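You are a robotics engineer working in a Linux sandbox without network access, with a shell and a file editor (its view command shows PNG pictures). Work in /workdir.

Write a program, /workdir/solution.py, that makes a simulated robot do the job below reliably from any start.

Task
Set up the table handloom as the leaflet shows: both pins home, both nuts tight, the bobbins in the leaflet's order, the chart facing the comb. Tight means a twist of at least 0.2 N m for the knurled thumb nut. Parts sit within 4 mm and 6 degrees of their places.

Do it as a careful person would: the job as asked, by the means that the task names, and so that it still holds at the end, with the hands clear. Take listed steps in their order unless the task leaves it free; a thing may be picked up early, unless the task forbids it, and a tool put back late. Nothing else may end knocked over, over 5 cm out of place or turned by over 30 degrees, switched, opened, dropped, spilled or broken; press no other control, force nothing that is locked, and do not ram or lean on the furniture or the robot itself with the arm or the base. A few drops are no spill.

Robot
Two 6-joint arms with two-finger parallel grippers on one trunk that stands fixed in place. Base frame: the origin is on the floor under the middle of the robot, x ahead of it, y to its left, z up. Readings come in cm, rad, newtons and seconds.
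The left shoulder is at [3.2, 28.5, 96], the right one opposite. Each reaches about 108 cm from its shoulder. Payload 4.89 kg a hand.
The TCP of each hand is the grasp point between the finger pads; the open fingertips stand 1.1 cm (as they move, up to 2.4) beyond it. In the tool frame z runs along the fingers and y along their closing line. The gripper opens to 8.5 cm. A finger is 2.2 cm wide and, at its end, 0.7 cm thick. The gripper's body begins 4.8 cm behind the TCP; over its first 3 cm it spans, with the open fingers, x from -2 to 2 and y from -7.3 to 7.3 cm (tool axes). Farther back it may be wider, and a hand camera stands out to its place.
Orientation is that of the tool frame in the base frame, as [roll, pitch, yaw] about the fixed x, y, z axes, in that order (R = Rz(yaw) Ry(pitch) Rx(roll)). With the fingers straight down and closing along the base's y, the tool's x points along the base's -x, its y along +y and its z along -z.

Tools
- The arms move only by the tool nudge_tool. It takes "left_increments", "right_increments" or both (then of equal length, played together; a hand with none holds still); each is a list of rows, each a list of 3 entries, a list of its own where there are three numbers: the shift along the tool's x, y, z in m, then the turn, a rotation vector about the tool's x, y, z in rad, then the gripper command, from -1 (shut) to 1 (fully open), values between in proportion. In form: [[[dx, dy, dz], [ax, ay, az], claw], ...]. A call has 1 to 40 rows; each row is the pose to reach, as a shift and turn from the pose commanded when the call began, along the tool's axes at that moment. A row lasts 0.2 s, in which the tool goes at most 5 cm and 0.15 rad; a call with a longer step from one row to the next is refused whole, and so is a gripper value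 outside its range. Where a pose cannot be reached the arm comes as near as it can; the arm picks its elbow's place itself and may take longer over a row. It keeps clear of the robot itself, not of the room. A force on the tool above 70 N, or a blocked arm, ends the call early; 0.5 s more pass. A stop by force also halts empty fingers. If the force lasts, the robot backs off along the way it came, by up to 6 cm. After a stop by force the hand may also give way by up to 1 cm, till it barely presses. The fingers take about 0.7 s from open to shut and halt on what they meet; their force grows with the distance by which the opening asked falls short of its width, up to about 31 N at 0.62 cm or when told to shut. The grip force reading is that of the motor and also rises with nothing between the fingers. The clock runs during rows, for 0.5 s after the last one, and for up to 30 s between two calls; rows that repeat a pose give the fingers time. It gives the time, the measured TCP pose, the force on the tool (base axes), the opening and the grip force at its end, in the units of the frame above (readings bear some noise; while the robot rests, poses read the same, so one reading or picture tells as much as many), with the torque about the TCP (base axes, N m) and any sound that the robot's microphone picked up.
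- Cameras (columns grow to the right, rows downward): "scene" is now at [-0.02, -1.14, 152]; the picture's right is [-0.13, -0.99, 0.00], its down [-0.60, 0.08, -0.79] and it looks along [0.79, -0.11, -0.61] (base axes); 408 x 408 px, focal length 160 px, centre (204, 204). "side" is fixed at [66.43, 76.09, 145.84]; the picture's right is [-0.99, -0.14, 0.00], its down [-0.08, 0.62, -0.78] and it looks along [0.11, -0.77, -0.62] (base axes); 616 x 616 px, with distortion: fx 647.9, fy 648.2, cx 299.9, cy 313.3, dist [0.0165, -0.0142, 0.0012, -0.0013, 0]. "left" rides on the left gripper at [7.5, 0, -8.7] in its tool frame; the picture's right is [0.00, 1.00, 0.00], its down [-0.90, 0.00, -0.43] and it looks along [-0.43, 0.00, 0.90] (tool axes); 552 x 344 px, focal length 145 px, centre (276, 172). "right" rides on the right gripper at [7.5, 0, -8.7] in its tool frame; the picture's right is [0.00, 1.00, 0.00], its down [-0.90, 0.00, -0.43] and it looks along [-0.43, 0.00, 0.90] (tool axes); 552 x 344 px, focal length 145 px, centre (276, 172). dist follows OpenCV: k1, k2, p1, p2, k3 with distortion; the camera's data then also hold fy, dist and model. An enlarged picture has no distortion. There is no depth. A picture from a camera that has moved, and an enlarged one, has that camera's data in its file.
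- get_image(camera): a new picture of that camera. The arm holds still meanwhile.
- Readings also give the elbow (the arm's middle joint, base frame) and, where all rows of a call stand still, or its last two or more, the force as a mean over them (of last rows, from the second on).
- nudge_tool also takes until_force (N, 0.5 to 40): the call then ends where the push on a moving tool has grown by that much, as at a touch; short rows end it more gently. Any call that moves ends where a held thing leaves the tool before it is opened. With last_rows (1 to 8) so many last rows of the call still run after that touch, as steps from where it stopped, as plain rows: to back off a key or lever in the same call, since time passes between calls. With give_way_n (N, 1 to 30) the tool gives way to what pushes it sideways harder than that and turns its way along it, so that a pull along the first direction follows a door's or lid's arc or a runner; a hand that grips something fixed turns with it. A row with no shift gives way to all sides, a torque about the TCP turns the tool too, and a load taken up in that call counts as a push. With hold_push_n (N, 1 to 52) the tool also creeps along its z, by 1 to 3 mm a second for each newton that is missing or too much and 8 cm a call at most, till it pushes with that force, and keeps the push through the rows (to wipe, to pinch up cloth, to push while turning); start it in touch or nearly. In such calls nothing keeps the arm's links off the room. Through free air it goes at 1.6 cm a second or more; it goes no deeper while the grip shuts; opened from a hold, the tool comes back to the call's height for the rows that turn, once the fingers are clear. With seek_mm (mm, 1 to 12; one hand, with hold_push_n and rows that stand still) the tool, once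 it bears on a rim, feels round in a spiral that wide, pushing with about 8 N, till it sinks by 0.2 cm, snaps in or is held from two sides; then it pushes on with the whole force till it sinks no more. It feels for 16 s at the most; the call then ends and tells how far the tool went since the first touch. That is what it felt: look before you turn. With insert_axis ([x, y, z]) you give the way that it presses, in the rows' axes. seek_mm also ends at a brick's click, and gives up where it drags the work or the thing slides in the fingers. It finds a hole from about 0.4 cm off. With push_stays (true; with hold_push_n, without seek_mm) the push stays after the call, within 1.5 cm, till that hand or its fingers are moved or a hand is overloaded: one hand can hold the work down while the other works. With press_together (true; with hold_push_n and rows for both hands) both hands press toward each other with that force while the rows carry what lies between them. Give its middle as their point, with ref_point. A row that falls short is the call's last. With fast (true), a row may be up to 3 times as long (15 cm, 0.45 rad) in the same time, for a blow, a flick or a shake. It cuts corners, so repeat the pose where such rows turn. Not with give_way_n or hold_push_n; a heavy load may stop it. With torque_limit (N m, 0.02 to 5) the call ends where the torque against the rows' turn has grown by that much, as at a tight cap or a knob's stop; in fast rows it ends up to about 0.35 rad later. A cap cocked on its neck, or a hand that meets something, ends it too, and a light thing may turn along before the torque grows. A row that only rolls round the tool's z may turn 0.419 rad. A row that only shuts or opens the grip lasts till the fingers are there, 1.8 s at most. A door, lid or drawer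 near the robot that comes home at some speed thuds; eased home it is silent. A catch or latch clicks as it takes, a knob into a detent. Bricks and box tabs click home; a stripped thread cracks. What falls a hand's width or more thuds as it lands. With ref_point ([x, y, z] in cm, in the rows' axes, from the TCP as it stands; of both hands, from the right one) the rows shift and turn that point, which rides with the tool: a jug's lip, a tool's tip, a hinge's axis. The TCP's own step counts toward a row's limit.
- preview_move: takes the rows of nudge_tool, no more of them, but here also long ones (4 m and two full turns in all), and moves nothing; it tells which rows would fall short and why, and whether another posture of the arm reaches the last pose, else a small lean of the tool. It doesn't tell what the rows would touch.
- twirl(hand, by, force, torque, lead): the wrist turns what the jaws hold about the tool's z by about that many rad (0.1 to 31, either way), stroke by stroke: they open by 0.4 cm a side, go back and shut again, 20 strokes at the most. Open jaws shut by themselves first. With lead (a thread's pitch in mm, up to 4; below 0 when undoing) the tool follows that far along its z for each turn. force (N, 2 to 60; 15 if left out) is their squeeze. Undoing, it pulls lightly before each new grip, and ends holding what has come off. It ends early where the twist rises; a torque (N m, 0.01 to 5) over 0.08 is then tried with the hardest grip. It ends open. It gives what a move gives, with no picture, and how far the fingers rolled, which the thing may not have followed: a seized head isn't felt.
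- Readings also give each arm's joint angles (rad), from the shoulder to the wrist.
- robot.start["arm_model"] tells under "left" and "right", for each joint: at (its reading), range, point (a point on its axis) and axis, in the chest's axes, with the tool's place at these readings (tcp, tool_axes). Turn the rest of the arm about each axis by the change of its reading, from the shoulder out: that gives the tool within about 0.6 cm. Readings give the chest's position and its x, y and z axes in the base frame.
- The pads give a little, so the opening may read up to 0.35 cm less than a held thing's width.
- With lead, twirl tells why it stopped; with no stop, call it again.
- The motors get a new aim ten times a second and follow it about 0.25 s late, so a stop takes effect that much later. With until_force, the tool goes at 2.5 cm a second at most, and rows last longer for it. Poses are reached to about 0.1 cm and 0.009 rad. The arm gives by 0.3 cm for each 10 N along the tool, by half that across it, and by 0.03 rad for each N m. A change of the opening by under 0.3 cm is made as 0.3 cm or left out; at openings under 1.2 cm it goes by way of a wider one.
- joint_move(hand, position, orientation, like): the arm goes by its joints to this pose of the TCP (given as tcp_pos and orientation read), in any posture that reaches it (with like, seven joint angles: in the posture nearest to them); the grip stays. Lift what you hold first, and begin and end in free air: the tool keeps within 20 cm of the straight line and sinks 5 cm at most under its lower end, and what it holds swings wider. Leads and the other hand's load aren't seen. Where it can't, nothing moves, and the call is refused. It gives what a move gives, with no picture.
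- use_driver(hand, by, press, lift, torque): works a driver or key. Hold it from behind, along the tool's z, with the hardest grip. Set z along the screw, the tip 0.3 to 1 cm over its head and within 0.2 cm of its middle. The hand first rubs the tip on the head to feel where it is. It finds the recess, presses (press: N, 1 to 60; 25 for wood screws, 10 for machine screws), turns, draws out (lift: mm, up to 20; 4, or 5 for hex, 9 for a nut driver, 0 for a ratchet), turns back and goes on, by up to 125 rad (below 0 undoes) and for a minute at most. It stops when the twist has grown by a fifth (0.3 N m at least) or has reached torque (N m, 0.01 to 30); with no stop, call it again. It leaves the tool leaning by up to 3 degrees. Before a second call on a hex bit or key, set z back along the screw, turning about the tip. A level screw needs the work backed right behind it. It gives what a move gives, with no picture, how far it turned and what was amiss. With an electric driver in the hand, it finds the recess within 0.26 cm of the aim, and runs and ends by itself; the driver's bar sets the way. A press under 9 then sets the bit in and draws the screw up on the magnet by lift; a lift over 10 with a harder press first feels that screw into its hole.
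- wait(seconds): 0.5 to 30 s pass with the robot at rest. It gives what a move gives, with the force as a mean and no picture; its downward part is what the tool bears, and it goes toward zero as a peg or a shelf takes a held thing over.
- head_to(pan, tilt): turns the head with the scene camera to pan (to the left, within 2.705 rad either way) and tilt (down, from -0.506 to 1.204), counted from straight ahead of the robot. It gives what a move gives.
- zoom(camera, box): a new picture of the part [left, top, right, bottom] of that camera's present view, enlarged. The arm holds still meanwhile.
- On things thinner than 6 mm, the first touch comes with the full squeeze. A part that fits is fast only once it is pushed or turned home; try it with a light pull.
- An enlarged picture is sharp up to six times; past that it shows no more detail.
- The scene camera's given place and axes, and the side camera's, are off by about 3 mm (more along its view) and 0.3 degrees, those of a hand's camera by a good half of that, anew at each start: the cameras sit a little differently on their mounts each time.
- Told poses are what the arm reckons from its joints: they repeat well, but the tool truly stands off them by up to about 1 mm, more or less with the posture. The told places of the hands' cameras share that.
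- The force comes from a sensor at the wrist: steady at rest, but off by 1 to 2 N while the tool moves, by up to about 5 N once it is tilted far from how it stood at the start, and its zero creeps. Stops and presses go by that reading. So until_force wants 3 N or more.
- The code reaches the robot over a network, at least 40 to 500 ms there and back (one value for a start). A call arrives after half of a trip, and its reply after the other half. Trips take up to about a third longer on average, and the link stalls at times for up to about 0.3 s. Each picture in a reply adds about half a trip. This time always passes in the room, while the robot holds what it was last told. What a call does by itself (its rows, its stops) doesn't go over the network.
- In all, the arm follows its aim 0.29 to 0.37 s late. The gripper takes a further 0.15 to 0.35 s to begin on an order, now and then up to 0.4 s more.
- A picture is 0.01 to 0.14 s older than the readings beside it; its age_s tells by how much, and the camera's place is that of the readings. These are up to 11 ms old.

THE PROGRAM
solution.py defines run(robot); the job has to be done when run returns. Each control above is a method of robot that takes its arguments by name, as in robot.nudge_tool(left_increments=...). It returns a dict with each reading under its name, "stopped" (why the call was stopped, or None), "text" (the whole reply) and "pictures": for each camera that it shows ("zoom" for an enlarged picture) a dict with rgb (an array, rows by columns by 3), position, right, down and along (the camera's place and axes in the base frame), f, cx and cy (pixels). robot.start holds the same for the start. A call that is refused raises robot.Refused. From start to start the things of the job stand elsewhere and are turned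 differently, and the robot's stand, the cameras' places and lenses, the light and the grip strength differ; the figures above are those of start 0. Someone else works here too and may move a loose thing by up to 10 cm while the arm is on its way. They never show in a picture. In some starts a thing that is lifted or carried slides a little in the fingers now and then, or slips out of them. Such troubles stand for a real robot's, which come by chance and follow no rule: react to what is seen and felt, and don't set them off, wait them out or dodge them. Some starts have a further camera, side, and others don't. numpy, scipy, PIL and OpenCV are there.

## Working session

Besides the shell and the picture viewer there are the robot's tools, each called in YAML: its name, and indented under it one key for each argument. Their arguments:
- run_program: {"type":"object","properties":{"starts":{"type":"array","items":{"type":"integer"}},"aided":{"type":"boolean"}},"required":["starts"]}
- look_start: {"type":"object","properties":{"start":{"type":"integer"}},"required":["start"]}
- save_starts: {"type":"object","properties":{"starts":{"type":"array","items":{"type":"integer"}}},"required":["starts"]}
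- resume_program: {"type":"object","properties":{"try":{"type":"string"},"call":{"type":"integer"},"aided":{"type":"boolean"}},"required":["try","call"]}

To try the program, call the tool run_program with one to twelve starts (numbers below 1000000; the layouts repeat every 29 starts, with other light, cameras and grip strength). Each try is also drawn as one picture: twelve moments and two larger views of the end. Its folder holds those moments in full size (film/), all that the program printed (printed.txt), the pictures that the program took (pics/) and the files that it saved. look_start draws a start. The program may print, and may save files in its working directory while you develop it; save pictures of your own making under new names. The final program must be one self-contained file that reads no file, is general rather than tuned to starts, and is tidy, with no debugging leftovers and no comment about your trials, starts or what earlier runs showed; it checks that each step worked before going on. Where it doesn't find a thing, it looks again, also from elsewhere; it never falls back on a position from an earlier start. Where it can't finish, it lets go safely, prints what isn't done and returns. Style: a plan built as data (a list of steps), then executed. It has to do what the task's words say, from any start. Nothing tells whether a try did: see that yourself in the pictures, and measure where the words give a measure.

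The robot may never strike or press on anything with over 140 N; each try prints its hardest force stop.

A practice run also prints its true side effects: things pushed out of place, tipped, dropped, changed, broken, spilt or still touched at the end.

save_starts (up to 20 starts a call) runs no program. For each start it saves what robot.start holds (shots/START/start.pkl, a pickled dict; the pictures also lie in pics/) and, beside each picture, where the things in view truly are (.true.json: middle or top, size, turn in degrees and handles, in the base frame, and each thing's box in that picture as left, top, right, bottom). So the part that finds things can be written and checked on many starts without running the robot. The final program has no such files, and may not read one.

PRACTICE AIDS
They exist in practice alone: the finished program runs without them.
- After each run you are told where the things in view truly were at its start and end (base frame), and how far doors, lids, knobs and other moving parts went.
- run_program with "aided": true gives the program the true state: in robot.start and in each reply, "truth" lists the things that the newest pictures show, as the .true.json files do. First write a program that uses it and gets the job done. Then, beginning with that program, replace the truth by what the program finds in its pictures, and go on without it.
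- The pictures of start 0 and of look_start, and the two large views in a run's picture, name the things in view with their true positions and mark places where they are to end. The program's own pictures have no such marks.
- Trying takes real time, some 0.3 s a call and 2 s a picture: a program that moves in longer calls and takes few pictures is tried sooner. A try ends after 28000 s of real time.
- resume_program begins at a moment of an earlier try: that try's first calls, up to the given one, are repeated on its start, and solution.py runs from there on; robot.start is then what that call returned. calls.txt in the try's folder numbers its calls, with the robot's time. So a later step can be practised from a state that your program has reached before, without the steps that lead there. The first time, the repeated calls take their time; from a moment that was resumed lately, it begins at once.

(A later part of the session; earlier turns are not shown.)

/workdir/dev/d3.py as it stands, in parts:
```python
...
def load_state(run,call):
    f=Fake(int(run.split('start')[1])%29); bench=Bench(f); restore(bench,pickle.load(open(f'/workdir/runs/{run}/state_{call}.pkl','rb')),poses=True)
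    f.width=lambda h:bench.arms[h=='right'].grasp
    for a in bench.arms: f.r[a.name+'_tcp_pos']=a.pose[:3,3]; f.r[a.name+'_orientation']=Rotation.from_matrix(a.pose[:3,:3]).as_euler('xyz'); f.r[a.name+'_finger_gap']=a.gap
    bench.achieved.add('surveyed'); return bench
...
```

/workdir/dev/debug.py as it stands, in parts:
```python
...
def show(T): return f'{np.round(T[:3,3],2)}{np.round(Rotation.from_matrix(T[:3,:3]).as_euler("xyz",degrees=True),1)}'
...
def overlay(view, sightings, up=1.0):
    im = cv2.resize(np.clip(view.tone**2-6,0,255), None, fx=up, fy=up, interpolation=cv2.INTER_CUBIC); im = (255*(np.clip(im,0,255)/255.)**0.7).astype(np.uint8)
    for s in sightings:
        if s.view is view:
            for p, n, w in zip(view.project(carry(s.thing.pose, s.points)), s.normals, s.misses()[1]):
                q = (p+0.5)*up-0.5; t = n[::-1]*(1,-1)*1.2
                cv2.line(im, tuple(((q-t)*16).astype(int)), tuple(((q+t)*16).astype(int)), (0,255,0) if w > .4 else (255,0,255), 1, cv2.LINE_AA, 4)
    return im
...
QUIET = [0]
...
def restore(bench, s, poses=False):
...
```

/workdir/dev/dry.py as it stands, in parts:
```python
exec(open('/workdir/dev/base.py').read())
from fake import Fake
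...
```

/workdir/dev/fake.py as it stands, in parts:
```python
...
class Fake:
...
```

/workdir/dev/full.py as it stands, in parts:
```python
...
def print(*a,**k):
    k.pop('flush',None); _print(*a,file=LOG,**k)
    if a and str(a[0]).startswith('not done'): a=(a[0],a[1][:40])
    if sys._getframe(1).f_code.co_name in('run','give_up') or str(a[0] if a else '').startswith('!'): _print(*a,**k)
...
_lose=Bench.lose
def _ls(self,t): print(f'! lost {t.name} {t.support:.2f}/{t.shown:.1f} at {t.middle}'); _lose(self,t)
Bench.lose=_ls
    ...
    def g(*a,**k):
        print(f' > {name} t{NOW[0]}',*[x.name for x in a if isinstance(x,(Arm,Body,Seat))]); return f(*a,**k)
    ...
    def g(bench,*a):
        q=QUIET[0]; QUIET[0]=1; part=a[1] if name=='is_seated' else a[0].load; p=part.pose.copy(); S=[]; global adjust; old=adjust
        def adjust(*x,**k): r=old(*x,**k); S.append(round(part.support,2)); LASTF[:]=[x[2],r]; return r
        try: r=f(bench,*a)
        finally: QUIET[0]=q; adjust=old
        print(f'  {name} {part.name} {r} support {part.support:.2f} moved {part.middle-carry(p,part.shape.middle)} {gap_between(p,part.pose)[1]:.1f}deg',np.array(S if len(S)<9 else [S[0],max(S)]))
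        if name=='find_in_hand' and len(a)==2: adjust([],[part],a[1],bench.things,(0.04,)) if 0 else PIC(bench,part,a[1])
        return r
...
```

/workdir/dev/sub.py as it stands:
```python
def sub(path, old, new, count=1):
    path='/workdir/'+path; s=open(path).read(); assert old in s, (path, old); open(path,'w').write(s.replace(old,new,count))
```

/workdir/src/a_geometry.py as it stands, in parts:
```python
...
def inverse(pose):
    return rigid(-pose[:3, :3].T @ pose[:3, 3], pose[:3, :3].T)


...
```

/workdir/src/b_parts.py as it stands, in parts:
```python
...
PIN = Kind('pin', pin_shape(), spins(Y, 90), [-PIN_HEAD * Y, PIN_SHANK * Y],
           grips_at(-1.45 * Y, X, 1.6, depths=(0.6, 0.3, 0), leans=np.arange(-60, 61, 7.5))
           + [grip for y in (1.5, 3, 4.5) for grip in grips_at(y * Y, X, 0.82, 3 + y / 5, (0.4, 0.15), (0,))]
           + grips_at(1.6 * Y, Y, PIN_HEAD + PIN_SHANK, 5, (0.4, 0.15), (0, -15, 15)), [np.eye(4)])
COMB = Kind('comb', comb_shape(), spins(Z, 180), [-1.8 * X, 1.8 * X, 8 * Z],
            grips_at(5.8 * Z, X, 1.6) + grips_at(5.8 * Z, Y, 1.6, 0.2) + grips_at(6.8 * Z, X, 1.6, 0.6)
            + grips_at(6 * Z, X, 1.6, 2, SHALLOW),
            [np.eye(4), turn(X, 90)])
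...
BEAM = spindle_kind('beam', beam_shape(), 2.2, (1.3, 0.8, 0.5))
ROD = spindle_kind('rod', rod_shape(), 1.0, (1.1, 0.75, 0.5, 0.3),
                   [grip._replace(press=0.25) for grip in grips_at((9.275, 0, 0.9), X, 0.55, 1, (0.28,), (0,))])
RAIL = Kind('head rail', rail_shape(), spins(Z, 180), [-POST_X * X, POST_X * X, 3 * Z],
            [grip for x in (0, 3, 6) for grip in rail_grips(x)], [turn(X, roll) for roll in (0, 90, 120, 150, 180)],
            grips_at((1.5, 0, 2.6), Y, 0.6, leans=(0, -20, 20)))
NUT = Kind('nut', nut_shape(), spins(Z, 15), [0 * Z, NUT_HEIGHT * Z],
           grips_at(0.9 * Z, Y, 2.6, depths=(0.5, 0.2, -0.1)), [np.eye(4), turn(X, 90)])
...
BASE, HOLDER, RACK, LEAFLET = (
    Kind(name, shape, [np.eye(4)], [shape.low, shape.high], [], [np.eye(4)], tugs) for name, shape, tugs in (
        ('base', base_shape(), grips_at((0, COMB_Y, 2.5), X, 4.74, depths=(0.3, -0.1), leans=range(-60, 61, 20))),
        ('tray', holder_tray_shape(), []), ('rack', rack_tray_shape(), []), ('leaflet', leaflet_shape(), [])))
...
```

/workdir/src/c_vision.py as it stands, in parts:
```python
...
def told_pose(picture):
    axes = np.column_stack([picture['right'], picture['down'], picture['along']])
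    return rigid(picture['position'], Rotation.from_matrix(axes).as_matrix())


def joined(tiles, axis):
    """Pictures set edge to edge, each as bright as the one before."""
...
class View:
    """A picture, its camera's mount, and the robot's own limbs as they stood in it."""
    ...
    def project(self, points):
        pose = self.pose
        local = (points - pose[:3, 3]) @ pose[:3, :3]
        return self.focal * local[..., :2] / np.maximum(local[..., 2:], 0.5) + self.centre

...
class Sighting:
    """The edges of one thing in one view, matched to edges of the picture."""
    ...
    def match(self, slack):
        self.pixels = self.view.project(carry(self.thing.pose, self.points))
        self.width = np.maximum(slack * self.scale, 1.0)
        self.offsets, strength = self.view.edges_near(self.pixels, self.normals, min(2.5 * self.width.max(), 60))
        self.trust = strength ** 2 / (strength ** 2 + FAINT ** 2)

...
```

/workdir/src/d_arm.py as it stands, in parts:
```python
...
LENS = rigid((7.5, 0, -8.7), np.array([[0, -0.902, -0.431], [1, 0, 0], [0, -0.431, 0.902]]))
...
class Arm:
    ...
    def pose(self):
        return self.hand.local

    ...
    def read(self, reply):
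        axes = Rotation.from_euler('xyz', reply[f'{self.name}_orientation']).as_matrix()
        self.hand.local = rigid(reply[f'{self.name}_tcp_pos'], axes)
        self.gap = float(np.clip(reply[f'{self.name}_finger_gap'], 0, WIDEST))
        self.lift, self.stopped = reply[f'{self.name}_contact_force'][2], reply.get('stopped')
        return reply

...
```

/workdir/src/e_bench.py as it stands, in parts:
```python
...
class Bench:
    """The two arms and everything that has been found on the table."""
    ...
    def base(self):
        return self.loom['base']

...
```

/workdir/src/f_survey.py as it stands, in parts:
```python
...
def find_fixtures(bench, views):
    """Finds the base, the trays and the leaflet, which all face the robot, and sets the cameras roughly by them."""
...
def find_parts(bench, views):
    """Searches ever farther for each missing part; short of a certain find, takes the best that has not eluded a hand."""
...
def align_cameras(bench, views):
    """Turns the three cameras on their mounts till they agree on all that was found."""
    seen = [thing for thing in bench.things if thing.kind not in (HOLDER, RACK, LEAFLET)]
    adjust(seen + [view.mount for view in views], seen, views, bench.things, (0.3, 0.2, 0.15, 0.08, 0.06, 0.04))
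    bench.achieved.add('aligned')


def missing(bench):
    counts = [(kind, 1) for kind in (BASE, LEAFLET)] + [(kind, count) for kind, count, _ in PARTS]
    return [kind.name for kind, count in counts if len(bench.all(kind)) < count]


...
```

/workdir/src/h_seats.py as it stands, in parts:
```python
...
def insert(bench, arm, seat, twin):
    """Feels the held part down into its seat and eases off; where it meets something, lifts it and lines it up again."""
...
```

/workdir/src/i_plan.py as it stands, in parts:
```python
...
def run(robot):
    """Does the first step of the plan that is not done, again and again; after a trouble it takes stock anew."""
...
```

```bash
cd /workdir && dev/L 028_start342 "put the comb" 40 190; sed -n 159,175p runs/028_start342/calls.txt | tr '\n' ';'; ls runs/028_start342/film
```

```text
== put the comb in place call 159 t307.6 cpu43
 > close_in t313.9 left
  fit28 comb 0.63/2.3 d[-0.1   0.03  0.02][ 0.1 -0.   0.2]
  t324.0 left -> [82.63 10.86 81.56][ 179.9   30.  -180. ] err[-0.05 -0.06 -0.  ] F[0.7, 1.0, 0.7] gap3.0 
 > find_in_hand t328.9 left
  find_in_hand comb None support 0.64 moved [0.17 0.01 0.  ] 1.5deg [0.64 0.65 0.48 0.44 0.33 0.4  0.33]
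  pic29
  weight comb 1.3
 > line_up t328.9 left comb
  SOUND heard: thud
put the comb in place: the comb slipped out of the fingers
== find the parts and read the leaflet call 171 t335.2 cpu44
! lost comb 0.64/5.9 at [ 74.47 -12.3   86.8 ]
  SOUND heard: thud, thud
== put the comb in place call 187 t344.8 cpu62
 > make_room t344.8 comb
 > close_in t376.6 left
  fit30 nut 0.69/2.5 d[-0.15 -0.01  0.06][-0. -0.  0.]
  t387.3 left -> [88.65 20.34 77.9 ][ 180.   15. -180.] err[-0.02  0.05 -0.03] F[0.2, 0.6, 0.5] gap4.0 
  weight nut 1.6
 > lay_down t392.1 left
 > set_down t392.1 left
  t400.3 left -> [69.34 -0.   77.09][-180.    14.9 -180. ] err[-0.04  0.06  0.25] F[0.9, 0.6, 1.5] gap2.68 stopped in row 9 (left hand): the force on the tool changed by as much as was asked
 > make_room t404.9 comb
put the comb in place: no grip gets at the comb
== find the parts and read the leaflet call 199 t404.9 cpu67
! lost comb 0.48/5.9 at [94.17 26.81 75.43]
== put the comb in place call 215 t413.7 cpu85
 > close_in t443.3 left
  fit31 comb 0.44/2.0 d[-0.19  0.36 -0.08][  2.3 -11.1  -0.2]
  t454.3 left -> [89.37 13.85 80.34][177.5  30.1 178.3] err[-0.04 -0.07 -0.02] F[0.8, 1.1, 0.9] gap2.96 
  weight comb 0.5
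put the comb in place: the fingers missed the comb
== find the parts and read the leaflet call 224 t461.7 cpu86
! lost comb 0.40/5.7 at [90.15 13.63 77.77]
== put the comb in place call 240 t468.5 cpu104
 > make_room t468.5 comb
 > close_in t501.7 left
  fit32 nut 0.66/2.8 d[-0.05 -0.01 -0.01][-0.  0. -0.]
  t512.3 left -> [88.92  8.34 77.89][-180.    15.1  135. ] err[-0.04 -0.06  0.02] F[1.6, -0.2, 0.5] gap4.0 
159 309.1 s zoom;160 313.9 s nudge_tool;161 317.2 s nudge_tool;162 319.0 s nudge_tool;163 319.4 s zoom;164 321.0 s nudge_tool;165 324.0 s nudge_tool;166 326.4 s nudge_tool;167 328.9 s nudge_tool;168 329.3 s zoom;169 329.8 s zoom;170 330.4 s zoom;171 335.2 s nudge_tool;172 341.2 s nudge_tool;173 344.8 s nudge_tool;174 345.1 s zoom;175 345.7 s zoom;00_0s.png
01_50s.png
02_76s.png
03_91s.png
04_120s.png
05_162s.png
06_208s.png
07_265s.png
08_335s.png
09_419s.png
10_529s.png
11_627s.png
```

View /workdir/runs/028_start342/stock_171.jpg

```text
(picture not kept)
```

View /workdir/runs/028_start342/film/08_335s.png

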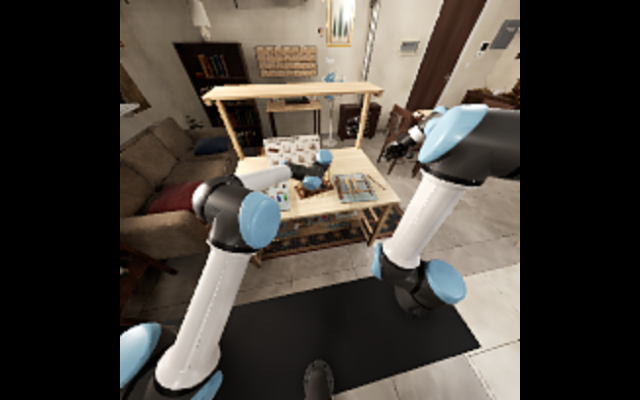

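```bash
cd /workdir && grep -h "slipped\|slid through" runs/0{17,19,21,22,28}_*/printed.txt | cut -c1-150; grep -l "slipped" runs/0{17,19,21,22,28}_*/printed.txt; echo; grep -H "SOUND" runs/0{21,22,28}_*/log.txt | grep -i thud | cut -c1-120
```

```text
[call 276-283 t469] put the lower beam in place: the beam slipped out of the fingers
[call 377-384 t653] put the head rail in place: the head rail slipped out of the fingers
[call 128-136 t265] put the lower beam in place: the beam slipped out of the fingers
[call 62-69 t132] put the right upright in place: the upright slipped out of the fingers
[call 211-218 t388] put the head rail in place: the head rail slipped out of the fingers
[call 385-392 t920] put the right nut in place: the nut slipped out of the fingers
[call 110-122 t206] put the chart in place: the chart slipped out of the fingers
[call 219-227 t370] put the upper beam in place: the beam slipped out of the fingers
[call 231-238 t424] put the upper beam in place: the beam slipped out of the fingers
[call 358-380 t859] put the right nut in place: the nut slipped out of the fingers
[call 302-311 t500] put the left nut in place: the nut slipped out of the fingers
[call 445-464 t833] put the back rod in place: the nut slipped out of the fingers
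[call 159-171 t335] put the comb in place: the comb slipped out of the fingers
runs/017_start16/printed.txt
runs/019_start3/printed.txt
runs/021_start205/printed.txt
runs/021_start208/printed.txt
runs/021_start209/printed.txt
runs/021_start211/printed.txt
runs/022_start305/printed.txt
runs/022_start313/printed.txt
runs/028_start323/printed.txt
runs/028_start324/printed.txt
runs/028_start340/printed.txt
runs/028_start342/printed.txt

runs/028_start342/log.txt:  SOUND heard: thud
runs/028_start342/log.txt:  SOUND heard: thud, thud
```

```bash
cd /workdir && grep -A14 "== 21" dev/summ.txt | head -30 | cut -c1-160; python3 -c "
import json
d=json.load(open('shots/0/pics/000_scene.true.json')); print(json.dumps(d)[:1500])"; ls shots | tr '\n' ' '
```

```text
== 21 ['scene', 'right', 'left', 'side'] [54.9, 11.18, 112.16] [54.7, -35.56, 101.92] [0.0, 0.0, 96.0] [-0.105, 0.576]
    black wool bobbin [74.9, 20.6, 76.4] [2.4, 2.4, 3.6] -92.0 0 [74.6, 78.2] 
    blue wool bobbin [74.6, 11.8, 76.4] [2.4, 2.4, 3.6] -92.0 0 [74.6, 78.2] 
    carpet chart [82.7, 24.2, 79.6] [8.0, 0.4, 10.0] -92.0 0 [74.6, 84.6] 
    cream wool bobbin [75.2, 29.4, 76.4] [2.4, 2.4, 3.6] -92.0 0 [74.6, 78.2] 
    green wool bobbin [74.5, 7.4, 76.4] [2.4, 2.4, 3.6] -92.0 0 [74.6, 78.2] 
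    head rail [80.7, -33.4, 77.4] [24.1, 3.1, 3.6] -1.0 0 [75.6, 79.2] 
    heddle rod [78.7, -54.6, 76.1] [23.8, 1.8, 1.8] -4.0 16 [74.9, 77.2] 
    locking pin [68.3, 11.6, 75.4] [1.6, 8.0, 1.6] -2.0 0 [74.6, 76.2] 
    locking pin [68.7, 25.1, 75.4] [1.6, 8.0, 1.6] -2.0 0 [74.6, 76.2] 
    loom base [88.7, -12.4, 76.6] [27.0, 14.4, 5.2] -92.0 0 [74.0, 79.2] 
    loom upright [90.9, 13.4, 85.7] [1.6, 6.6, 22.2] -92.0 0 [74.6, 96.8] 
    loom upright [91.3, 26.4, 85.7] [1.6, 6.6, 22.2] -92.0 0 [74.6, 96.8] 
    red wool bobbin [74.8, 16.2, 76.4] [2.4, 2.4, 3.6] -92.0 0 [74.6, 78.2] 
    warp beam [80.5, -44.4, 76.7] [23.8, 2.2, 2.2] -1.0 0 [75.6, 77.8] 
{"time_s": 0.0, "things": [{"name": "loom base", "centre": [80.5, -7.0, 76.6], "size": [27.0, 14.4, 5.2], "yaw": -90.0, "tilt": 0, "foot_top_z": [74.0, 79.2], "box": [176, 212, 217, 231]}, {"name": "locking pin", "centre": [68.1, 30.1, 75.4], "size": [1.6, 8.0, 1.6], "yaw": -5.0, "tilt": 0, "foot_top_z": [74.6, 76.2], "box": [130, 238, 144, 242]}, {"name": "loom upright", "centre": [89.7, 17.3, 85.7], "size": [1.6, 6.6, 22.2], "yaw": -95.0, "tilt": 0, "foot_top_z": [74.6, 96.8], "box": [155, 189, 162, 215]}, {"name": "locking pin", "centre": [67.0, 16.7, 75.4], "size": [1.6, 8.0, 1.6], "yaw": -5.0, "tilt": 0, "foot_top_z": [74.6, 76.2], "box": [153, 237, 166, 241]}, {"name": "loom upright", "centre": [90.7, 30.3, 85.7], "size": [1.6, 6.6, 22.2], "yaw": -95.0, "tilt": 0, "foot_top_z": [74.6, 96.8]}, {"name": "warp beam", "centre": [80.1, -33.9, 76.7], "size": [23.8, 2.2, 2.2], "yaw": 5.0, "tilt": 0, "foot_top_z": [75.6, 77.8], "box": [228, 206, 242, 229]}, {"name": "warp beam", "centre": [80.5, -38.9, 76.7], "size": [23.8, 2.2, 2.2], "yaw": 5.0, "tilt": 0, "foot_top_z": [75.6, 77.8], "box": [234, 205, 249, 228]}, {"name":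 "head rail", "centre": [85.1, -28.7, 77.4], "size": [24.1, 3.1, 3.6], "yaw": 1.0, "tilt": 0, "foot_top_z": [75.6, 79.2], "box": [220, 202, 232, 225]}, {"name": "heddle rod", "centre": [88.6, -49.2, 75.9], "size": [23.8, 1.8, 1.8], "yaw": -159.0, "tilt": 0, "foot_top_z": [75.0, 76.8], "box": [240, 199, 262, 218]}, {"name": "red wool bobbin", "centre": [73.7, 2
0 1 10 11 12 13 14 15 16 17 18 19 2 20 21 22 23 24 25 26 27 28 29 3 30 31 4 5 58 6 7 8 87 9 
```

View /workdir/runs/028_start340/stock_6.jpg

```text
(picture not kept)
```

```bash
cd /workdir && cat > dev/sv.py <<'EOF'
# replay of stored surveys: overviews(run, call) -> bench, list of view triples
exec(open('/workdir/dev/base.py').read())
from fake import Fake
from PIL import Image
import warnings; warnings.simplefilter('ignore')
QUIET[0]=1
def zooms(run):
    calls=[l.split() for l in open(f'/workdir/runs/{run}/calls.txt') if l[:1].isdigit()]
    files=sorted(glob.glob(f'/workdir/runs/{run}/pics/*_zoom.json'),key=lambda f:int(os.path.basename(f).split('_')[0]))
    zs=[int(c[0]) for c in calls if c[-1]=='zoom']; zs=zs[len(zs)-len(files):]
    return dict(zip(zs,files))
def stock_calls(run): return sorted(int(f.split('_')[-1][:-4]) for f in glob.glob(f'/workdir/runs/{run}/stock_*.jpg'))
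def state(run,call):
    f=Fake(int(run.split('start')[1])%29); bench=Bench(f); restore(bench,pickle.load(open(f'/workdir/runs/{run}/state_{call}.pkl','rb')),poses=True); return bench
def next_call(run,call): return min(c for c in (int(f.split('_')[-1][:-4]) for f in glob.glob(f'/workdir/runs/{run}/state_*.pkl')) if c>call)
def overviews(run,call,bench):
    Zs=zooms(run); end=next_call(run,call); groups=[]
    for c in range(call+1,end+1):
        if c in Zs:
            d=json.load(open(Zs[c])); d['file']=Zs[c][:-4]+'png'
            if groups and groups[-1][0]['position']==d['position'] and groups[-1][0]['f']==d['f'] and groups[-1][-1]['call']==c-1: groups[-1].append(d)
            else: groups.append([d])
            d['call']=c
    groups=[g for g in groups if len(g)>1]; out=[]
    for i in range(0,len(groups)-2,3):
        pics=[]
        for tiles in groups[i:i+3]:
            cols=sum(abs(t['cy']-tiles[0]['cy'])<5 for t in tiles); ims=[np.array(Image.open(t['file']).convert('RGB')) for t in tiles]
            pics.append(dict(tiles[0],rgb=joined([joined(ims[k:k+cols],1) for k in range(0,len(ims),cols)],0)))
        limbs=[l for a,p in zip(bench.arms,pics) for l in a.limbs(told_pose(p)@inverse(LENS))]
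        out.append([View(p,c.mount,limbs) for p,c in zip(pics,[a.camera for a in bench.arms]+[bench.head])])
    return out
def draw(bench,views,name,things=None,w=1700):
    things=things or bench.things
    cv2.imwrite(name,np.vstack([np.pad(i,((0,2),(0,max(0,w-i.shape[1])),(0,0)))[:,:w] for i in [overlay(v,[s for t in things for s in [Sighting(v,t,bench.things)] if len(s.points) and not s.match(0.08)]) for v in views]])[...,::-1],[cv2.IMWRITE_JPEG_QUALITY,85])
def crop(bench,views,things,r=6,size=260):
    rows=[]
    for t in things:
        row=[]
        for v in views:
            s=Sighting(v,t,bench.things); 
            if len(s.points): s.match(0.08)
            c=v.project(t.middle); h=max(r,1.2*t.shape.reach)*v.focal/np.linalg.norm(t.middle-v.pose[:3,3]); up=size/(2*h)
            im=overlay(v,[s] if len(s.points) else [],up); M=np.float32([[1,0,size/2-c[0]*up],[0,1,size/2-c[1]*up]]); row.append(cv2.warpAffine(im,M,(size,size)))
        cv2.putText(row[0],f'{t.name} {t.support:.2f}',(3,14),0,.5,(255,0,0),1); rows.append(np.hstack(row))
    return rows
RUNS=[r for r in sorted(os.listdir('/workdir/runs')) if glob.glob(f'/workdir/runs/{r}/stock_*.jpg')]
EOF
cat > /tmp/t.py <<'EOF'
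exec(open('/workdir/dev/sv.py').read())
for r in RUNS:
    out=[]
    for c in stock_calls(r):
        try:
            b=state(r,c); out.append((c,len(overviews(r,c,b))))
        except Exception as e: out.append((c,repr(e)[:30]))
    print(r,out)
EOF
time python3 /tmp/t.py
```

```text
017_start0 [(0, 1), (133, 1), (153, 1), (195, 1), (232, 1), (252, 1), (272, 1)]
017_start16 [(0, 1), (154, 1), (178, 1), (220, 1), (283, 1), (384, 1), (457, 1), (511, 1), (557, 1), (611, 1), (664, 1), (684, 1), (704, 1), (724, 1), (744, 1), (764, 1)]
017_start20 [(0, 1), (145, 1), (179, 1), (199, 1), (245, 0), (280, 0), (315, 1)]
017_start7 [(0, 1), (231, 1), (251, 1), (271, 1), (291, 1), (311, 1), (331, 1)]
019_start0 [(6, 1), (83, 1), (99, 1), (113, 1), (127, 1), (141, 1), (155, 1)]
019_start20 [(6, 1), (169, 1), (185, 1), (199, 1), (213, 1), (227, 1), (241, 1)]
019_start3 [(6, 1), (136, 1)]
019_start7 [(6, 1), (218, 1), (242, 1)]
020_start20 [(3, 0), (25, 0), (50, 0)]
021_start204 [(6, 1), (510, 1), (526, 1), (540, 1), (554, 1), (568, 1), (582, 1), (596, 1)]
021_start205 [(6, 1), (69, 4), (113, 4), (157, 4), (201, 4), (245, 3), (289, 4)]
021_start207 [(6, 1)]
021_start208 [(6, 1), (218, 1)]
021_start209 [(6, 1), (87, 1), (137, 1), (392, 1), (612, 1)]
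021_start211 [(6, 1), (122, 1), (138, 1), (152, 1), (166, 1), (180, 1), (194, 1)]
021_start212 [(6, 1), (29, 1), (164, 1), (247, 1), (327, 1), (408, 1), (489, 1), (570, 1)]
021_start213 [(6, 1), (492, 1), (508, 1), (529, 0), (530, 0)]
021_start214 [(6, 2), (147, 1), (180, 1), (331, 1)]
021_start215 [(6, 1), (33, 1)]
021_start216 [(6, 1)]
021_start223 [(6, 1)]
022_start304 [(6, 1), (107, 1), (358, 1)]
022_start305 [(6, 1), (227, 1)]
022_start306 [(6, 1), (101, 1), (177, 1), (202, 1), (303, 1)]
022_start307 [(6, 1), (456, 1)]
022_start308 [(6, 2), (152, 1), (187, 4), (236, 1), (252, 1), (266, 1), (280, 1), (294, 1), (308, 1)]
022_start309 [(6, 1), (350, 1)]
022_start311 [(6, 1), (157, 1), (175, 1), (191, 1), (207, 1), (223, 1), (239, 1)]
022_start312 [(6, 0)]
022_start313 [(6, 1), (238, 1)]
022_start314 [(6, 1)]
022_start315 [(6, 1)]
022_start316 [(6, 1), (385, 1)]
028_start317 [(6, 1), (70, 1)]
028_start318 [(6, 1)]
028_start319 [(6, 1)]
028_start320 [(6, 1)]
028_start321 [(6, 1)]
028_start322 [(6, 1), (103, 1)]
028_start323 [(6, 1), (380, 1), (396, 1), (410, 1), (424, 1), (438, 1), (452, 1)]
028_start324 [(6, 1), (132, 1), (311, 1), (440, 1), (493, 1), (528, 1), (563, 1), (598, 1), (633, 1)]
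028_start325 [(6, 1), (256, 1), (276, 1), (328, 1)]
028_start326 [(6, 1), (253, 1), (503, 1)]
028_start340 [(6, 2), (39, 1), (219, 1), (253, 1), (291, 0), (340, 1), (429, 1), (464, 1), (489, 1), (517, 1), (533, 1), (547, 1)]
028_start342 [(6, 1), (171, 1), (199, 1), (224, 1), (266, 1), (282, 1), (297, 1)]
real	0m15.865s
user	0m12.988s
sys	0m1.756s
```

```bash
cd /workdir && cat >> dev/sv.py <<'EOF'
NAMES={'base':'base','pin':'pin','upright':'upright','beam':'beam','rail':'head rail','rod':'rod','bobbin':'bobbin','chart':'chart','comb':'comb','nut':'nut','beater':'comb'}
def kind_of(t): return next((v for k,v in NAMES.items() if k in t['name']),None)
def layout_truth(s):
    out=[]
    for d in os.listdir('/workdir/shots'):
        if int(d)%29==s%29:
            for f in glob.glob(f'/workdir/shots/{d}/pics/*.true.json'):
                for t in json.load(open(f))['things']:
                    if not any(o['name']==t['name'] and math.dist(o['centre'],t['centre'])<1 for o in out): out.append(t)
    return out
EOF
cat > /tmp/t.py <<'EOF'
exec(open('/workdir/dev/sv.py').read())
from multiprocessing import Pool
def job(r):
    b=state(r,6); ov=overviews(r,6,b)
    if not ov: return r
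    views=ov[0]; t0=time.process_time(); find_fixtures(b,views); find_parts(b,views); s0={t:t.support for t in b.things}; align_cameras(b,views)
    T=layout_truth(int(r.split('start')[1])); out=f'{r} {time.process_time()-t0:.0f}s miss{missing(b)} '
    for t in b.things:
        if t.kind in (BASE,HOLDER,RACK,LEAFLET,RAIL,BEAM,ROD,PIN,NUT,COMB):
            d=min([math.dist(o['centre'],t.middle) for o in T if kind_of(o)==t.name],default=99)
            out+=f'{t.name[:2]}{s0[t]*100:.0f}/{t.support*100:.0f}'+('' if d<.6 or t.kind in(HOLDER,RACK,LEAFLET) else f'({d:.0f})')+' '
    return out
with Pool(2) as p:
    for o in p.imap(job,[r for r in RUNS if r[:3] in('021','022','028')]): print(o,flush=True)
EOF
OMP_NUM_THREADS=1 OPENBLAS_NUM_THREADS=1 timeout 570 python3 /tmp/t.py
```

```text
021_start204 70s miss['leaflet', 'head rail', 'rod'] ba58/57 tr50/50 ra49/49 co64/64(99) pi72/72 pi71/77 nu78/78(99) nu74/73(99) be63/68 be48/50(7) 
021_start205 19s miss[] ba70/69 tr72/72 ra55/55 le81/81 co67/66(99) pi70/73 pi67/74 nu75/76(99) nu75/74(99) he77/79 be72/72 be69/72 ro79/81(9) ro63/68 
021_start207 20s miss[] ba64/63 tr65/65 ra45/45 le78/78 co63/58(99) pi81/81 pi76/76 nu83/79(99) nu78/78(99) he80/80 be78/79 be81/81 ro78/78(1) ro75/75(13) 
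021_start208 18s miss[] ba69/69 tr50/50 ra61/61 le82/82 co71/71(99) pi71/72 pi66/72 nu77/76(99) nu76/76(99) he67/71 be77/83 be69/80 ro70/77(9) ro66/74 
021_start209 29s miss['rod'] ba65/66 tr46/46 ra57/57 le78/78 co56/54(99) pi64/65 pi60/60 nu76/76(99) nu66/66(99) he72/73 be59/60 be50/51(8) 
021_start211 17s miss[] ba57/64 tr50/50 ra52/52 le81/81 co71/70(99) pi76/78 pi72/73 nu78/79(99) nu77/77(99) he68/81 be72/82 be68/81 ro66/78(13) ro56/61(1) 
021_start212 24s miss[] ba61/61 tr66/66 ra61/61 le84/84 co62/62(99) pi75/78 pi68/69 nu71/71(99) nu71/71(99) he75/78 be66/61 be56/60 ro70/71(1) ro63/67(10) 
021_start213 98s miss['bobbin', 'pin'] ba53/63 tr46/46 ra67/67 le52/52 co47/72(99) pi62/65 nu70/72(99) nu68/67(99) he75/66(2) be73/71 be70/70 ro57/65(10) ro56/73 
021_start214 94s miss['beam', 'rod'] ba71/71 tr52/52 le80/80 co66/68(99) pi70/71 pi60/69 nu80/80(99) nu77/77(99) he73/72 be70/71 ro75/70(4) 
021_start215 78s miss['beam'] ba66/67 tr54/54 ra41/41 le83/83 co64/63(99) pi55/71 pi52/75 nu78/75(99) nu75/69(99) he62/71 be57/73 ro68/74(12) ro51/70 
021_start216 22s miss['leaflet', 'rod'] ba67/67 tr52/52 ra37/37 co68/72(99) pi68/73 pi66/66 nu80/80(99) nu78/77(99) he60/62(57) be65/63(55) be61/60(58) ro56/50(55) 
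021_start223 71s miss['upright', 'nut'] ba68/67 tr50/50 ra63/63 le83/83 co58/58(99) pi73/73 pi68/67 he71/72 be73/74 be73/77 ro69/77(9) ro63/73 
022_start304 135s miss[] ba63/61 ra49/49 le82/82 co70/66(99) pi68/73 pi64/78 nu81/81(99) nu80/80(99) he72/76 be79/81 be76/77 ro70/78(14) ro67/74 
022_start305 36s miss['bobbin', 'pin'] ba64/67 tr45/45 ra59/59 le77/77 co74/73(99) pi46/47(22) nu76/78(99) nu50/50(99) he74/75 be78/80 be78/79 ro71/74 ro48/65(25) 
022_start306 79s miss['rod'] ba69/71 tr57/57 ra52/52 le80/80 co66/66(99) pi59/61 pi47/51 nu79/79(99) nu72/72(99) he68/63(90) be61/61(18) be55/66 ro65/65(1) 
022_start307 18s miss[] ba64/64 tr64/64 ra50/50 le68/68 co68/68(99) pi71/78 pi69/73 nu73/78(99) nu70/74(99) he69/72 be75/76 be65/64 ro77/78(12) ro74/75 
022_start308 47s miss['rod'] ba69/70 tr53/53 ra56/56 le73/73 co59/64(99) pi66/69 pi62/68 nu66/82(99) nu56/77(99) he72/75 be65/73 be64/58 ro49/28(17) 
022_start309 32s miss['rod'] ba66/72 tr53/53 ra55/55 le76/76 co72/72(99) pi52/48(71) pi48/44(68) nu79/83(99) nu77/77(99) he68/76 be64/74 be62/70 ro59/70(11) 
022_start311 63s miss[] ba75/76 tr67/67 ra59/59 le65/65 co74/74(99) pi73/74 pi71/77 nu80/82(99) nu80/81(99) he68/61(52) be79/79 be78/78 ro74/74 ro73/81(2) 
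022_start312
022_start313 70s miss[] ba65/65 tr66/66 ra53/53 le78/78 co72/70(99) pi75/78 pi72/75 nu78/75(99) nu71/71(99) he73/74 be72/75 be69/72 ro48/47(111) ro47/47(107) 
022_start314 25s miss[] ba73/70 tr53/53 ra58/58 le78/78 co73/75(99) pi67/68 pi67/67 nu82/82(99) nu75/75(99) he79/80 be73/75 be68/73 ro76/80(12) ro74/80 
022_start315 20s miss[] ba63/65 tr54/54 ra55/55 le76/76 co68/68(99) pi66/70 pi65/67 nu80/80(99) nu78/78(99) he65/66 be76/77 be74/76 ro73/74 ro71/74(12) 
```

```bash
cd /workdir && for r in 021_start204 022_start312 022_start313 028_start323; do echo $r $(grep -c zoom runs/$r/calls.txt) $(ls runs/$r/pics/*_zoom.json | wc -l); ls runs/$r/pics/*_zoom.json | head -24 | xargs -n1 basename | tr '\n' ' ' | sed 's/_zoom.json//g'; echo; head -24 runs/$r/calls.txt | awk '{printf "%s:%s ",$1,substr($4,1,1)}'; echo; done; grep "  stock" runs/021_start204/log.txt | head -1
```

```text
021_start204 281 281
001 003 004 007 008 009 010 011 012 013 014 015 016 017 018 019 021 022 023 025 026 031 041 047 
1:z 2:n 3:z 4:z 5:n 6:z 7:z 8:z 9:z 10:z 11:z 12:z 13:z 14:z 15:z 16:z 17:z 18:z 19:z 20:z 21:z 22:z 23:z 24:n 
022_start312 213 213
001 003 004 006 007 009 010 011 012 013 014 015 016 017 018 019 020 021 022 023 024 025 026 028 
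1:z 2:n 3:z 4:z 5:n 6:z 7:z 8:z 9:z 10:z 11:z 12:z 13:z 14:z 15:z 16:z 17:z 18:z 19:z 20:z 21:z 22:z 23:z 24:z 
022_start313 235 235
001 003 004 007 008 009 010 011 012 013 014 015 016 017 018 019 020 021 022 023 024 026 027 032 
1:z 2:n 3:z 4:z 5:n 6:z 7:z 8:z 9:z 10:z 11:z 12:z 13:z 14:z 15:z 16:z 17:z 18:z 19:z 20:z 21:z 22:z 23:z 24:z 
028_start323 243 243
001 003 004 007 008 009 010 011 012 013 014 015 016 017 018 019 020 021 022 024 025 030 039 043 
1:z 2:n 3:z 4:z 5:n 6:z 7:z 8:z 9:z 10:z 11:z 12:z 13:z 14:z 15:z 16:z 17:z 18:z 19:z 20:z 21:z 22:z 23:z 24:n 
  stock base0.69/7.4 tray0.56/6.5 rack0.55/6.3 leaf0.81/5.6 upri0.72/7.0 upri0.73/7.2 char0.79/6.8 comb0.69/6.8 bobb0.82/7.6 bobb0.83/7.8 bobb0.81/7.8 bobb0.78/7.6 bobb0.75/7.5 bobb0.78/7.4 pin0.76/6.1 pin0.72/6.2 nut0.79/8.0 nut0.83/7.5 head0.75/8.5 beam0.80/6.3 beam0.71/5.9 rod0.76/7.2 rod0.58/7.1 missing []
```

```bash
cd /workdir && cat > /tmp/t.py <<'EOF'
exec(open('/workdir/dev/sv.py').read())
r='021_start204'; Zs=zooms(r)
for c in range(6,24):
    d=json.load(open(Zs[c])); print(c,os.path.basename(Zs[c]),d['position'],d['f'],d['cx'],d['cy'],Image.open(Zs[c][:-4]+'png').size)
b=state(r,6); print([show(c.mount.pose) for c in [a.camera for a in b.arms]+[b.head]])
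b=state(r,next_call(r,6)); print([show(c.mount.pose) for c in [a.camera for a in b.arms]+[b.head]])
EOF
python3 /tmp/t.py
```

```text
6 007_zoom.json [69.24, -26.89, 117.27] 505.5 279.7 28.0 (552, 344)
7 008_zoom.json [69.01, 27.12, 117.31] 434.2 827.8 515.9 (552, 344)
8 009_zoom.json [69.01, 27.12, 117.31] 434.2 276.0 515.9 (552, 344)
9 010_zoom.json [69.01, 27.12, 117.31] 434.2 -275.8 515.9 (552, 344)
10 011_zoom.json [69.01, 27.12, 117.31] 434.3 828.0 172.0 (552, 344)
11 012_zoom.json [69.01, 27.12, 117.31] 434.3 276.0 172.0 (552, 344)
12 013_zoom.json [69.01, 27.12, 117.31] 434.3 -276.0 172.0 (552, 344)
13 014_zoom.json [69.24, -26.91, 117.28] 434.2 827.8 515.9 (552, 344)
14 015_zoom.json [69.24, -26.91, 117.28] 434.2 276.0 515.9 (552, 344)
15 016_zoom.json [69.24, -26.91, 117.28] 434.2 -275.8 515.9 (552, 344)
16 017_zoom.json [69.24, -26.91, 117.28] 434.3 828.0 172.0 (552, 344)
17 018_zoom.json [69.24, -26.91, 117.28] 434.3 276.0 172.0 (552, 344)
18 019_zoom.json [69.24, -26.91, 117.28] 434.3 -276.0 172.0 (552, 344)
19 021_zoom.json [-0.01, -0.48, 151.86] 610.0 427.6 211.6 (408, 408)
20 022_zoom.json [-0.01, -0.48, 151.86] 610.0 19.6 211.6 (408, 408)
21 023_zoom.json [69.01, 27.12, 117.31] 867.7 1010.7 26.4 (552, 344)
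22 025_zoom.json [69.24, -26.91, 117.28] 868.7 135.0 28.9 (552, 344)
23 026_zoom.json [-0.01, -0.48, 151.86] 915.0 121.2 274.2 (408, 408)
['[-0.06  0.21  0.02][-0. -0.  0.]', '[-0.06 -0.26  0.06][0.1 0.  0.1]', '[0. 0. 0.][0. 0. 0.]']
['[-0.04  0.25  0.01][ 0.1 -0.1  0.2]', '[-0.07 -0.27  0.06][ 0.   0.  -0.1]', '[ 0.21  0.25 -0.32][0.  0.1 0.2]']
```

```bash
cd /workdir && sed -i "s/groups\[-1\]\[0\]\['f'\]==d\['f'\]/abs(groups[-1][0]['f']-d['f'])<1.5/" dev/sv.py && cat > /tmp/t.py <<'EOF'
exec(open('/workdir/dev/sv.py').read())
from multiprocessing import Pool
def job(r):
    b=state(r,6); ov=overviews(r,6,b)
    if not ov: return r
    views=ov[0]; t0=time.process_time(); find_fixtures(b,views); find_parts(b,views); s0={t:t.support for t in b.things}; align_cameras(b,views)
    T=layout_truth(int(r.split('start')[1])); out=f'{r} {time.process_time()-t0:.0f}s miss{missing(b)} '
    for t in b.things:
        if t.kind in (BASE,HOLDER,RACK,LEAFLET,RAIL,BEAM,ROD,PIN,NUT,COMB):
            d=min([math.dist(o['centre'],t.middle) for o in T if kind_of(o)==t.name],default=0)
            out+=f'{t.name[:2]}{s0[t]*100:.0f}'+('' if d<.6 or t.kind in(HOLDER,RACK,LEAFLET) else f'({d:.0f})')+' '
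    return out
with Pool(2) as p:
    for o in p.imap(job,[r for r in RUNS if r[:3] in('021','022','028')]): print(o,flush=True)
EOF
OMP_NUM_THREADS=1 OPENBLAS_NUM_THREADS=1 timeout 570 python3 /tmp/t.py
```

```text
021_start204 25s miss[] ba66 tr56 ra55 le81 co69 pi73 pi72 nu79 nu78 he75 be78 be66 ro73(4) ro56 
021_start205 25s miss[] ba69 tr55 ra61 le78 co69 pi70 pi69 nu79 nu75 he68 be72 be64 ro70 ro68(9) 
021_start207 23s miss[] ba64 tr65 ra45 le78 co63 pi81 pi76 nu83 nu78 he80 be78 be81 ro78(1) ro75(13) multiprocessing.pool.RemoteTraceback: 
"""
Traceback (most recent call last):
  File "/tmp/t.py", line 4, in job
    b=state(r,6); ov=overviews(r,6,b)
                     ~~~~~~~~~^^^^^^^
  File "<string>", line 29, in overviews
  File "/workdir/src/c_vision.py", line 79, in joined
    gain = np.median((whole.take(-1, axis) + 10) / (tile.take(0, axis) + 10))
                     ~~~~~~~~~~~~~~~~~~~~~~~~~~~~^~~~~~~~~~~~~~~~~~~~~~~~~~~
ValueError: operands could not be broadcast together with shapes (1656,3) (552,3) 
"""

The above exception was the direct cause of the following exception:

Traceback (most recent call last):
  File "/tmp/t.py", line 14, in <module>
    for o in p.imap(job,[r for r in RUNS if r[:3] in('021','022','028')]): print(o,flush=True)
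             ~~~~~~^^^^^^^^^^^^^^^^^^^^^^^^^^^^^^^^^^^^^^^^^^^^^^^^^^^^^^
ValueError: operands could not be broadcast together with shapes (1656,3) (552,3) 
```

```bash
cd /workdir && python3 - <<'EOF'
import json,glob,collections
c=collections.Counter(t['name'] for f in glob.glob('shots/*/pics/*.true.json') for t in json.load(open(f))['things']); print(c)
import sys; sys.path.insert(0,'dev')
from sub import sub
sub('dev/sv.py',"and groups[-1][-1]['call']==c-1:","and groups[-1][-1]['call']==c-1 and follows(groups[-1],d):")
sub('dev/sv.py',"def overviews(","""def follows(g,d):
    w,h=Image.open(d['file']).size
    return abs(g[-1]['cx']-d['cx']-w)<4 and abs(g[-1]['cy']-d['cy'])<4 or abs(g[0]['cx']-d['cx'])<4 and abs(g[-1]['cy']-d['cy']-h)<4
def overviews(""")
EOF
OMP_NUM_THREADS=1 OPENBLAS_NUM_THREADS=1 timeout 570 python3 /tmp/t.py
```

```text
Counter({'locking pin': 272, 'loom upright': 272, 'warp beam': 272, 'loom base': 136, 'head rail': 136, 'heddle rod': 136, 'red wool bobbin': 136, 'blue wool bobbin': 136, 'yellow wool bobbin': 136, 'cream wool bobbin': 136, 'green wool bobbin': 136, 'black wool bobbin': 136, 'carpet chart': 136})
021_start204 25s miss[] ba66 tr56 ra55 le81 co69 pi73 pi72 nu79 nu78 he75 be78 be66 ro73(4) ro56 
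021_start205 26s miss[] ba69 tr55 ra61 le78 co69 pi70 pi69 nu79 nu75 he68 be72 be64 ro70 ro68(9) 
021_start207 25s miss[] ba64 tr65 ra45 le78 co63 pi81 pi76 nu83 nu78 he80 be78 be81 ro78(1) ro75(13) multiprocessing.pool.RemoteTraceback: 
"""
Traceback (most recent call last):
  File "/tmp/t.py", line 4, in job
    b=state(r,6); ov=overviews(r,6,b)
                     ~~~~~~~~~^^^^^^^
  File "<string>", line 32, in overviews
  File "/workdir/src/c_vision.py", line 79, in joined
    gain = np.median((whole.take(-1, axis) + 10) / (tile.take(0, axis) + 10))
                     ~~~~~~~~~~~~~~~~~~~~~~~~~~~~^~~~~~~~~~~~~~~~~~~~~~~~~~~
ValueError: operands could not be broadcast together with shapes (1656,3) (552,3) 
"""

The above exception was the direct cause of the following exception:

Traceback (most recent call last):
  File "/tmp/t.py", line 14, in <module>
    for o in p.imap(job,[r for r in RUNS if r[:3] in('021','022','028')]): print(o,flush=True)
             ~~~~~~^^^^^^^^^^^^^^^^^^^^^^^^^^^^^^^^^^^^^^^^^^^^^^^^^^^^^^
ValueError: operands could not be broadcast together with shapes (1656,3) (552,3) 
```

```bash
cd /workdir && cat > /tmp/t2.py <<'EOF'
exec(open('/workdir/dev/sv.py').read())
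r='021_start208'; Zs=zooms(r); print(len(Zs), sum('zoom' in l for l in open(f'runs/{r}/calls.txt')))
for c in range(6,24):
    if c in Zs: d=json.load(open(Zs[c])); print(c,os.path.basename(Zs[c]),d['position'],d['f'],d['cx'],d['cy'],Image.open(Zs[c][:-4]+'png').size)
EOF
python3 /tmp/t2.py; head -3 runs/021_start208/calls.txt
```

```text
192 192
6 007_zoom.json [69.13, -26.81, 117.27] 506.1 280.4 24.5 (552, 344)
7 008_zoom.json [69.0, 27.02, 117.26] 434.2 827.8 515.9 (552, 344)
8 009_zoom.json [68.99, 27.01, 117.26] 434.2 276.0 515.9 (552, 344)
9 010_zoom.json [69.0, 27.01, 117.26] 434.2 -275.8 515.9 (552, 344)
10 011_zoom.json [68.99, 27.01, 117.26] 434.3 828.0 172.0 (552, 344)
11 012_zoom.json [69.0, 27.01, 117.26] 434.3 276.0 172.0 (552, 344)
12 013_zoom.json [68.99, 27.01, 117.26] 434.3 -276.0 172.0 (552, 344)
13 014_zoom.json [69.12, -26.83, 117.28] 434.2 827.8 515.9 (552, 344)
14 015_zoom.json [69.12, -26.83, 117.28] 434.2 276.0 515.9 (552, 344)
15 016_zoom.json [69.12, -26.83, 117.28] 434.2 -275.8 515.9 (552, 344)
16 017_zoom.json [69.12, -26.83, 117.28] 434.3 828.0 172.0 (552, 344)
17 018_zoom.json [69.12, -26.83, 117.27] 434.3 276.0 172.0 (552, 344)
18 019_zoom.json [69.12, -26.83, 117.27] 434.3 -276.0 172.0 (552, 344)
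19 020_zoom.json [-1.16, -0.98, 149.95] 644.6 468.8 385.6 (408, 408)
20 021_zoom.json [-1.16, -0.98, 149.95] 644.6 60.8 385.6 (408, 408)
21 022_zoom.json [68.99, 27.01, 117.26] 868.7 1051.8 5.5 (552, 344)
22 024_zoom.json [69.12, -26.83, 117.27] 867.7 175.3 12.0 (552, 344)
23 025_zoom.json [-1.16, -0.98, 149.95] 966.8 162.6 545.4 (408, 408)
1 0.1 s zoom
2 2.9 s nudge_tool
3 3.0 s zoom
```

```bash
cd /workdir && sed -i "s/groups\[-1\]\[0\]\['position'\]==d\['position'\]/math.dist(groups[-1][0]['position'],d['position'])<.1/" dev/sv.py && OMP_NUM_THREADS=1 OPENBLAS_NUM_THREADS=1 timeout 575 python3 /tmp/t.py
```

```text
021_start204 24s miss[] ba66 tr56 ra55 le81 co69 pi73 pi72 nu79 nu78 he75 be78 be66 ro73(4) ro56 
021_start205 25s miss[] ba69 tr55 ra61 le78 co69 pi70 pi69 nu79 nu75 he68 be72 be64 ro70 ro68(9) 
021_start207 26s miss[] ba68 tr45 ra53 le80 co65 pi67 pi63 nu80 nu73 he74 be73 be73 ro73 ro68(14) 
021_start208 27s miss[] ba65 tr51 ra57 le77 co68 pi73 pi71 nu75 nu75 he62 be70 be69 ro75 ro67(9) 
021_start209 24s miss[] ba68 tr44 ra59 le73 co61 pi68 pi61 nu76 nu75 he68 be69 be60 ro68 ro62(4) 
021_start211 26s miss[] ba68 tr47 ra50 le72 co63 pi71 pi68 nu75 nu69 he76 be78 be76 ro76 ro71(13) 
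021_start212 29s miss[] ba65 tr53 ra57 le78 co67 pi68 pi65 nu79 nu75 he69 be64 be63 ro77 ro69(11) 
021_start213 29s miss[] ba58 tr49 ra56 le79 co64 pi62 pi60 nu70 nu64 he61 be60 be57 ro62 ro59(10) 
021_start214 25s miss['rod'] ba69 tr48 ra59 le78 co69 pi70 pi67 nu79 nu78 he69 be68 be63 ro63(4) 
021_start215 26s miss[] ba66 tr51 ra54 le74 co67 pi66 pi65 nu75 nu73 he68 be66 be57 ro69(13) ro69 
021_start216 24s miss[] ba66 tr51 ra52 le77 co71 pi69 pi65 nu81 nu80 he74 be73 be67 ro72 ro72(4) 
021_start223 22s miss[] ba67 tr48 ra59 le76 co64 pi66 pi64 nu78 nu72 he69 be63 be59 ro64 ro59(9) 
022_start304 22s miss[] ba68 tr55 ra61 le77 co69 pi68 pi66 nu84 nu81 he72 be71 be69 ro69(14) ro62 
022_start305 22s miss[] ba61 tr52 ra49 le75 co68 pi69 pi67 nu77 nu74 he72 be72 be72 ro73(12) ro68 
022_start306 37s miss[] ba67 tr54 ra60 le76 co68 pi58 pi56 nu80 nu72 he65 be58 be56 ro67 ro60(10) 
022_start307 20s miss[] ba62 tr53 ra57 le73 co68 pi75 pi74 nu77 nu72 he65 be74 be69 ro70 ro70(12) 
022_start308 26s miss['rod'] ba68 tr50 ra60 le69 co60 pi62 pi60 nu76 nu67 he71 be71 be65 ro63(4) 
022_start309 22s miss[] ba71 tr53 ra62 le71 co73 pi65 pi64 nu80 nu79 he73 be67 be64 ro71(11) ro69 
022_start311 22s miss[] ba69 tr54 ra55 le72 co75 pi73 pi70 nu78 nu77 he66 be67 be66 ro63(8) ro59 
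022_start312 24s miss[] ba66 tr50 ra57 le71 co67 pi75 pi72 nu77 nu77 he69 be66 be60 ro69 ro69(10) 
022_start313 23s miss[] ba65 tr52 ra45 le77 co71 pi77 pi75 nu78 nu74 he71 be74 be72 ro74 ro70(9) 
022_start314 23s miss[] ba71 tr52 ra62 le62 co68 pi66 pi66 nu81 nu71 he73 be67 be63 ro69 ro68(12) 
022_start315 24s miss[] ba65 tr46 ra52 le80 co60 pi67 pi66 nu76 nu73 he65 be70 be64 ro70 ro65(12) 
022_start316 25s miss[] ba69 tr47 ra57 le75 co65 pi65 pi63 nu78 nu72 he71 be70 be65 ro69 ro63(11) 
028_start317 25s miss[] ba66 tr51 ra59 le75 co68 pi77 pi75 nu76 nu75 he73 be67 be62 ro72(10) ro72 
028_start318 26s miss[] ba66 tr51 ra52 le81 co64 pi68 pi63 nu79 nu78 he73 be79 be69 ro76 ro73(9) 
028_start319 26s miss[] ba69 tr49 ra57 le77 co71 pi70 pi70 nu78 nu72 he72 be67 be65 ro69 ro66(10) 
028_start320 26s miss[] ba65 tr51 ra58 le75 co66 pi71 pi70 nu79 nu76 he65 be67 be60 ro72 ro67(4) 
028_start321 25s miss[] ba69 tr50 ra56 le81 co67 pi69 pi64 nu80 nu72 he68 be64 be63 ro66(9) ro61 
028_start322 26s miss[] ba69 tr47 ra57 le71 co65 pi68 pi63 nu79 nu73 he65 be67 be59 ro67(7) ro64 
028_start323 36s miss[] ba69 tr50 ra58 le72 co66 pi75 pi74 nu80 nu79 he71 be74 be71 ro72(14) ro70 
028_start324 26s miss[] ba61 tr52 ra58 le80 co73 pi76 pi72 nu80 nu73 he71 be77 be72 ro77(9) ro62 
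028_start325 25s miss[] ba69 tr49 ra53 le79 co74 pi76 pi73 nu82 nu81 he82(2) be76 be68 ro77(4) ro76 
028_start326 26s miss[] ba68 tr46 ra56 le71 co60 pi69 pi66 nu78 nu72 he70 be64 be58 ro62(14) ro59 
028_start340 31s miss['rod'] ba69 tr54 ra57 le73 co73 pi72 pi71 nu76 nu76 he69 be65 be64(18) ro66 
028_start342 23s miss[] ba67 tr54 ra56 le72 co66 pi75 pi70 nu73 nu71 he66 be65 be61 ro66 ro65(9) 
```

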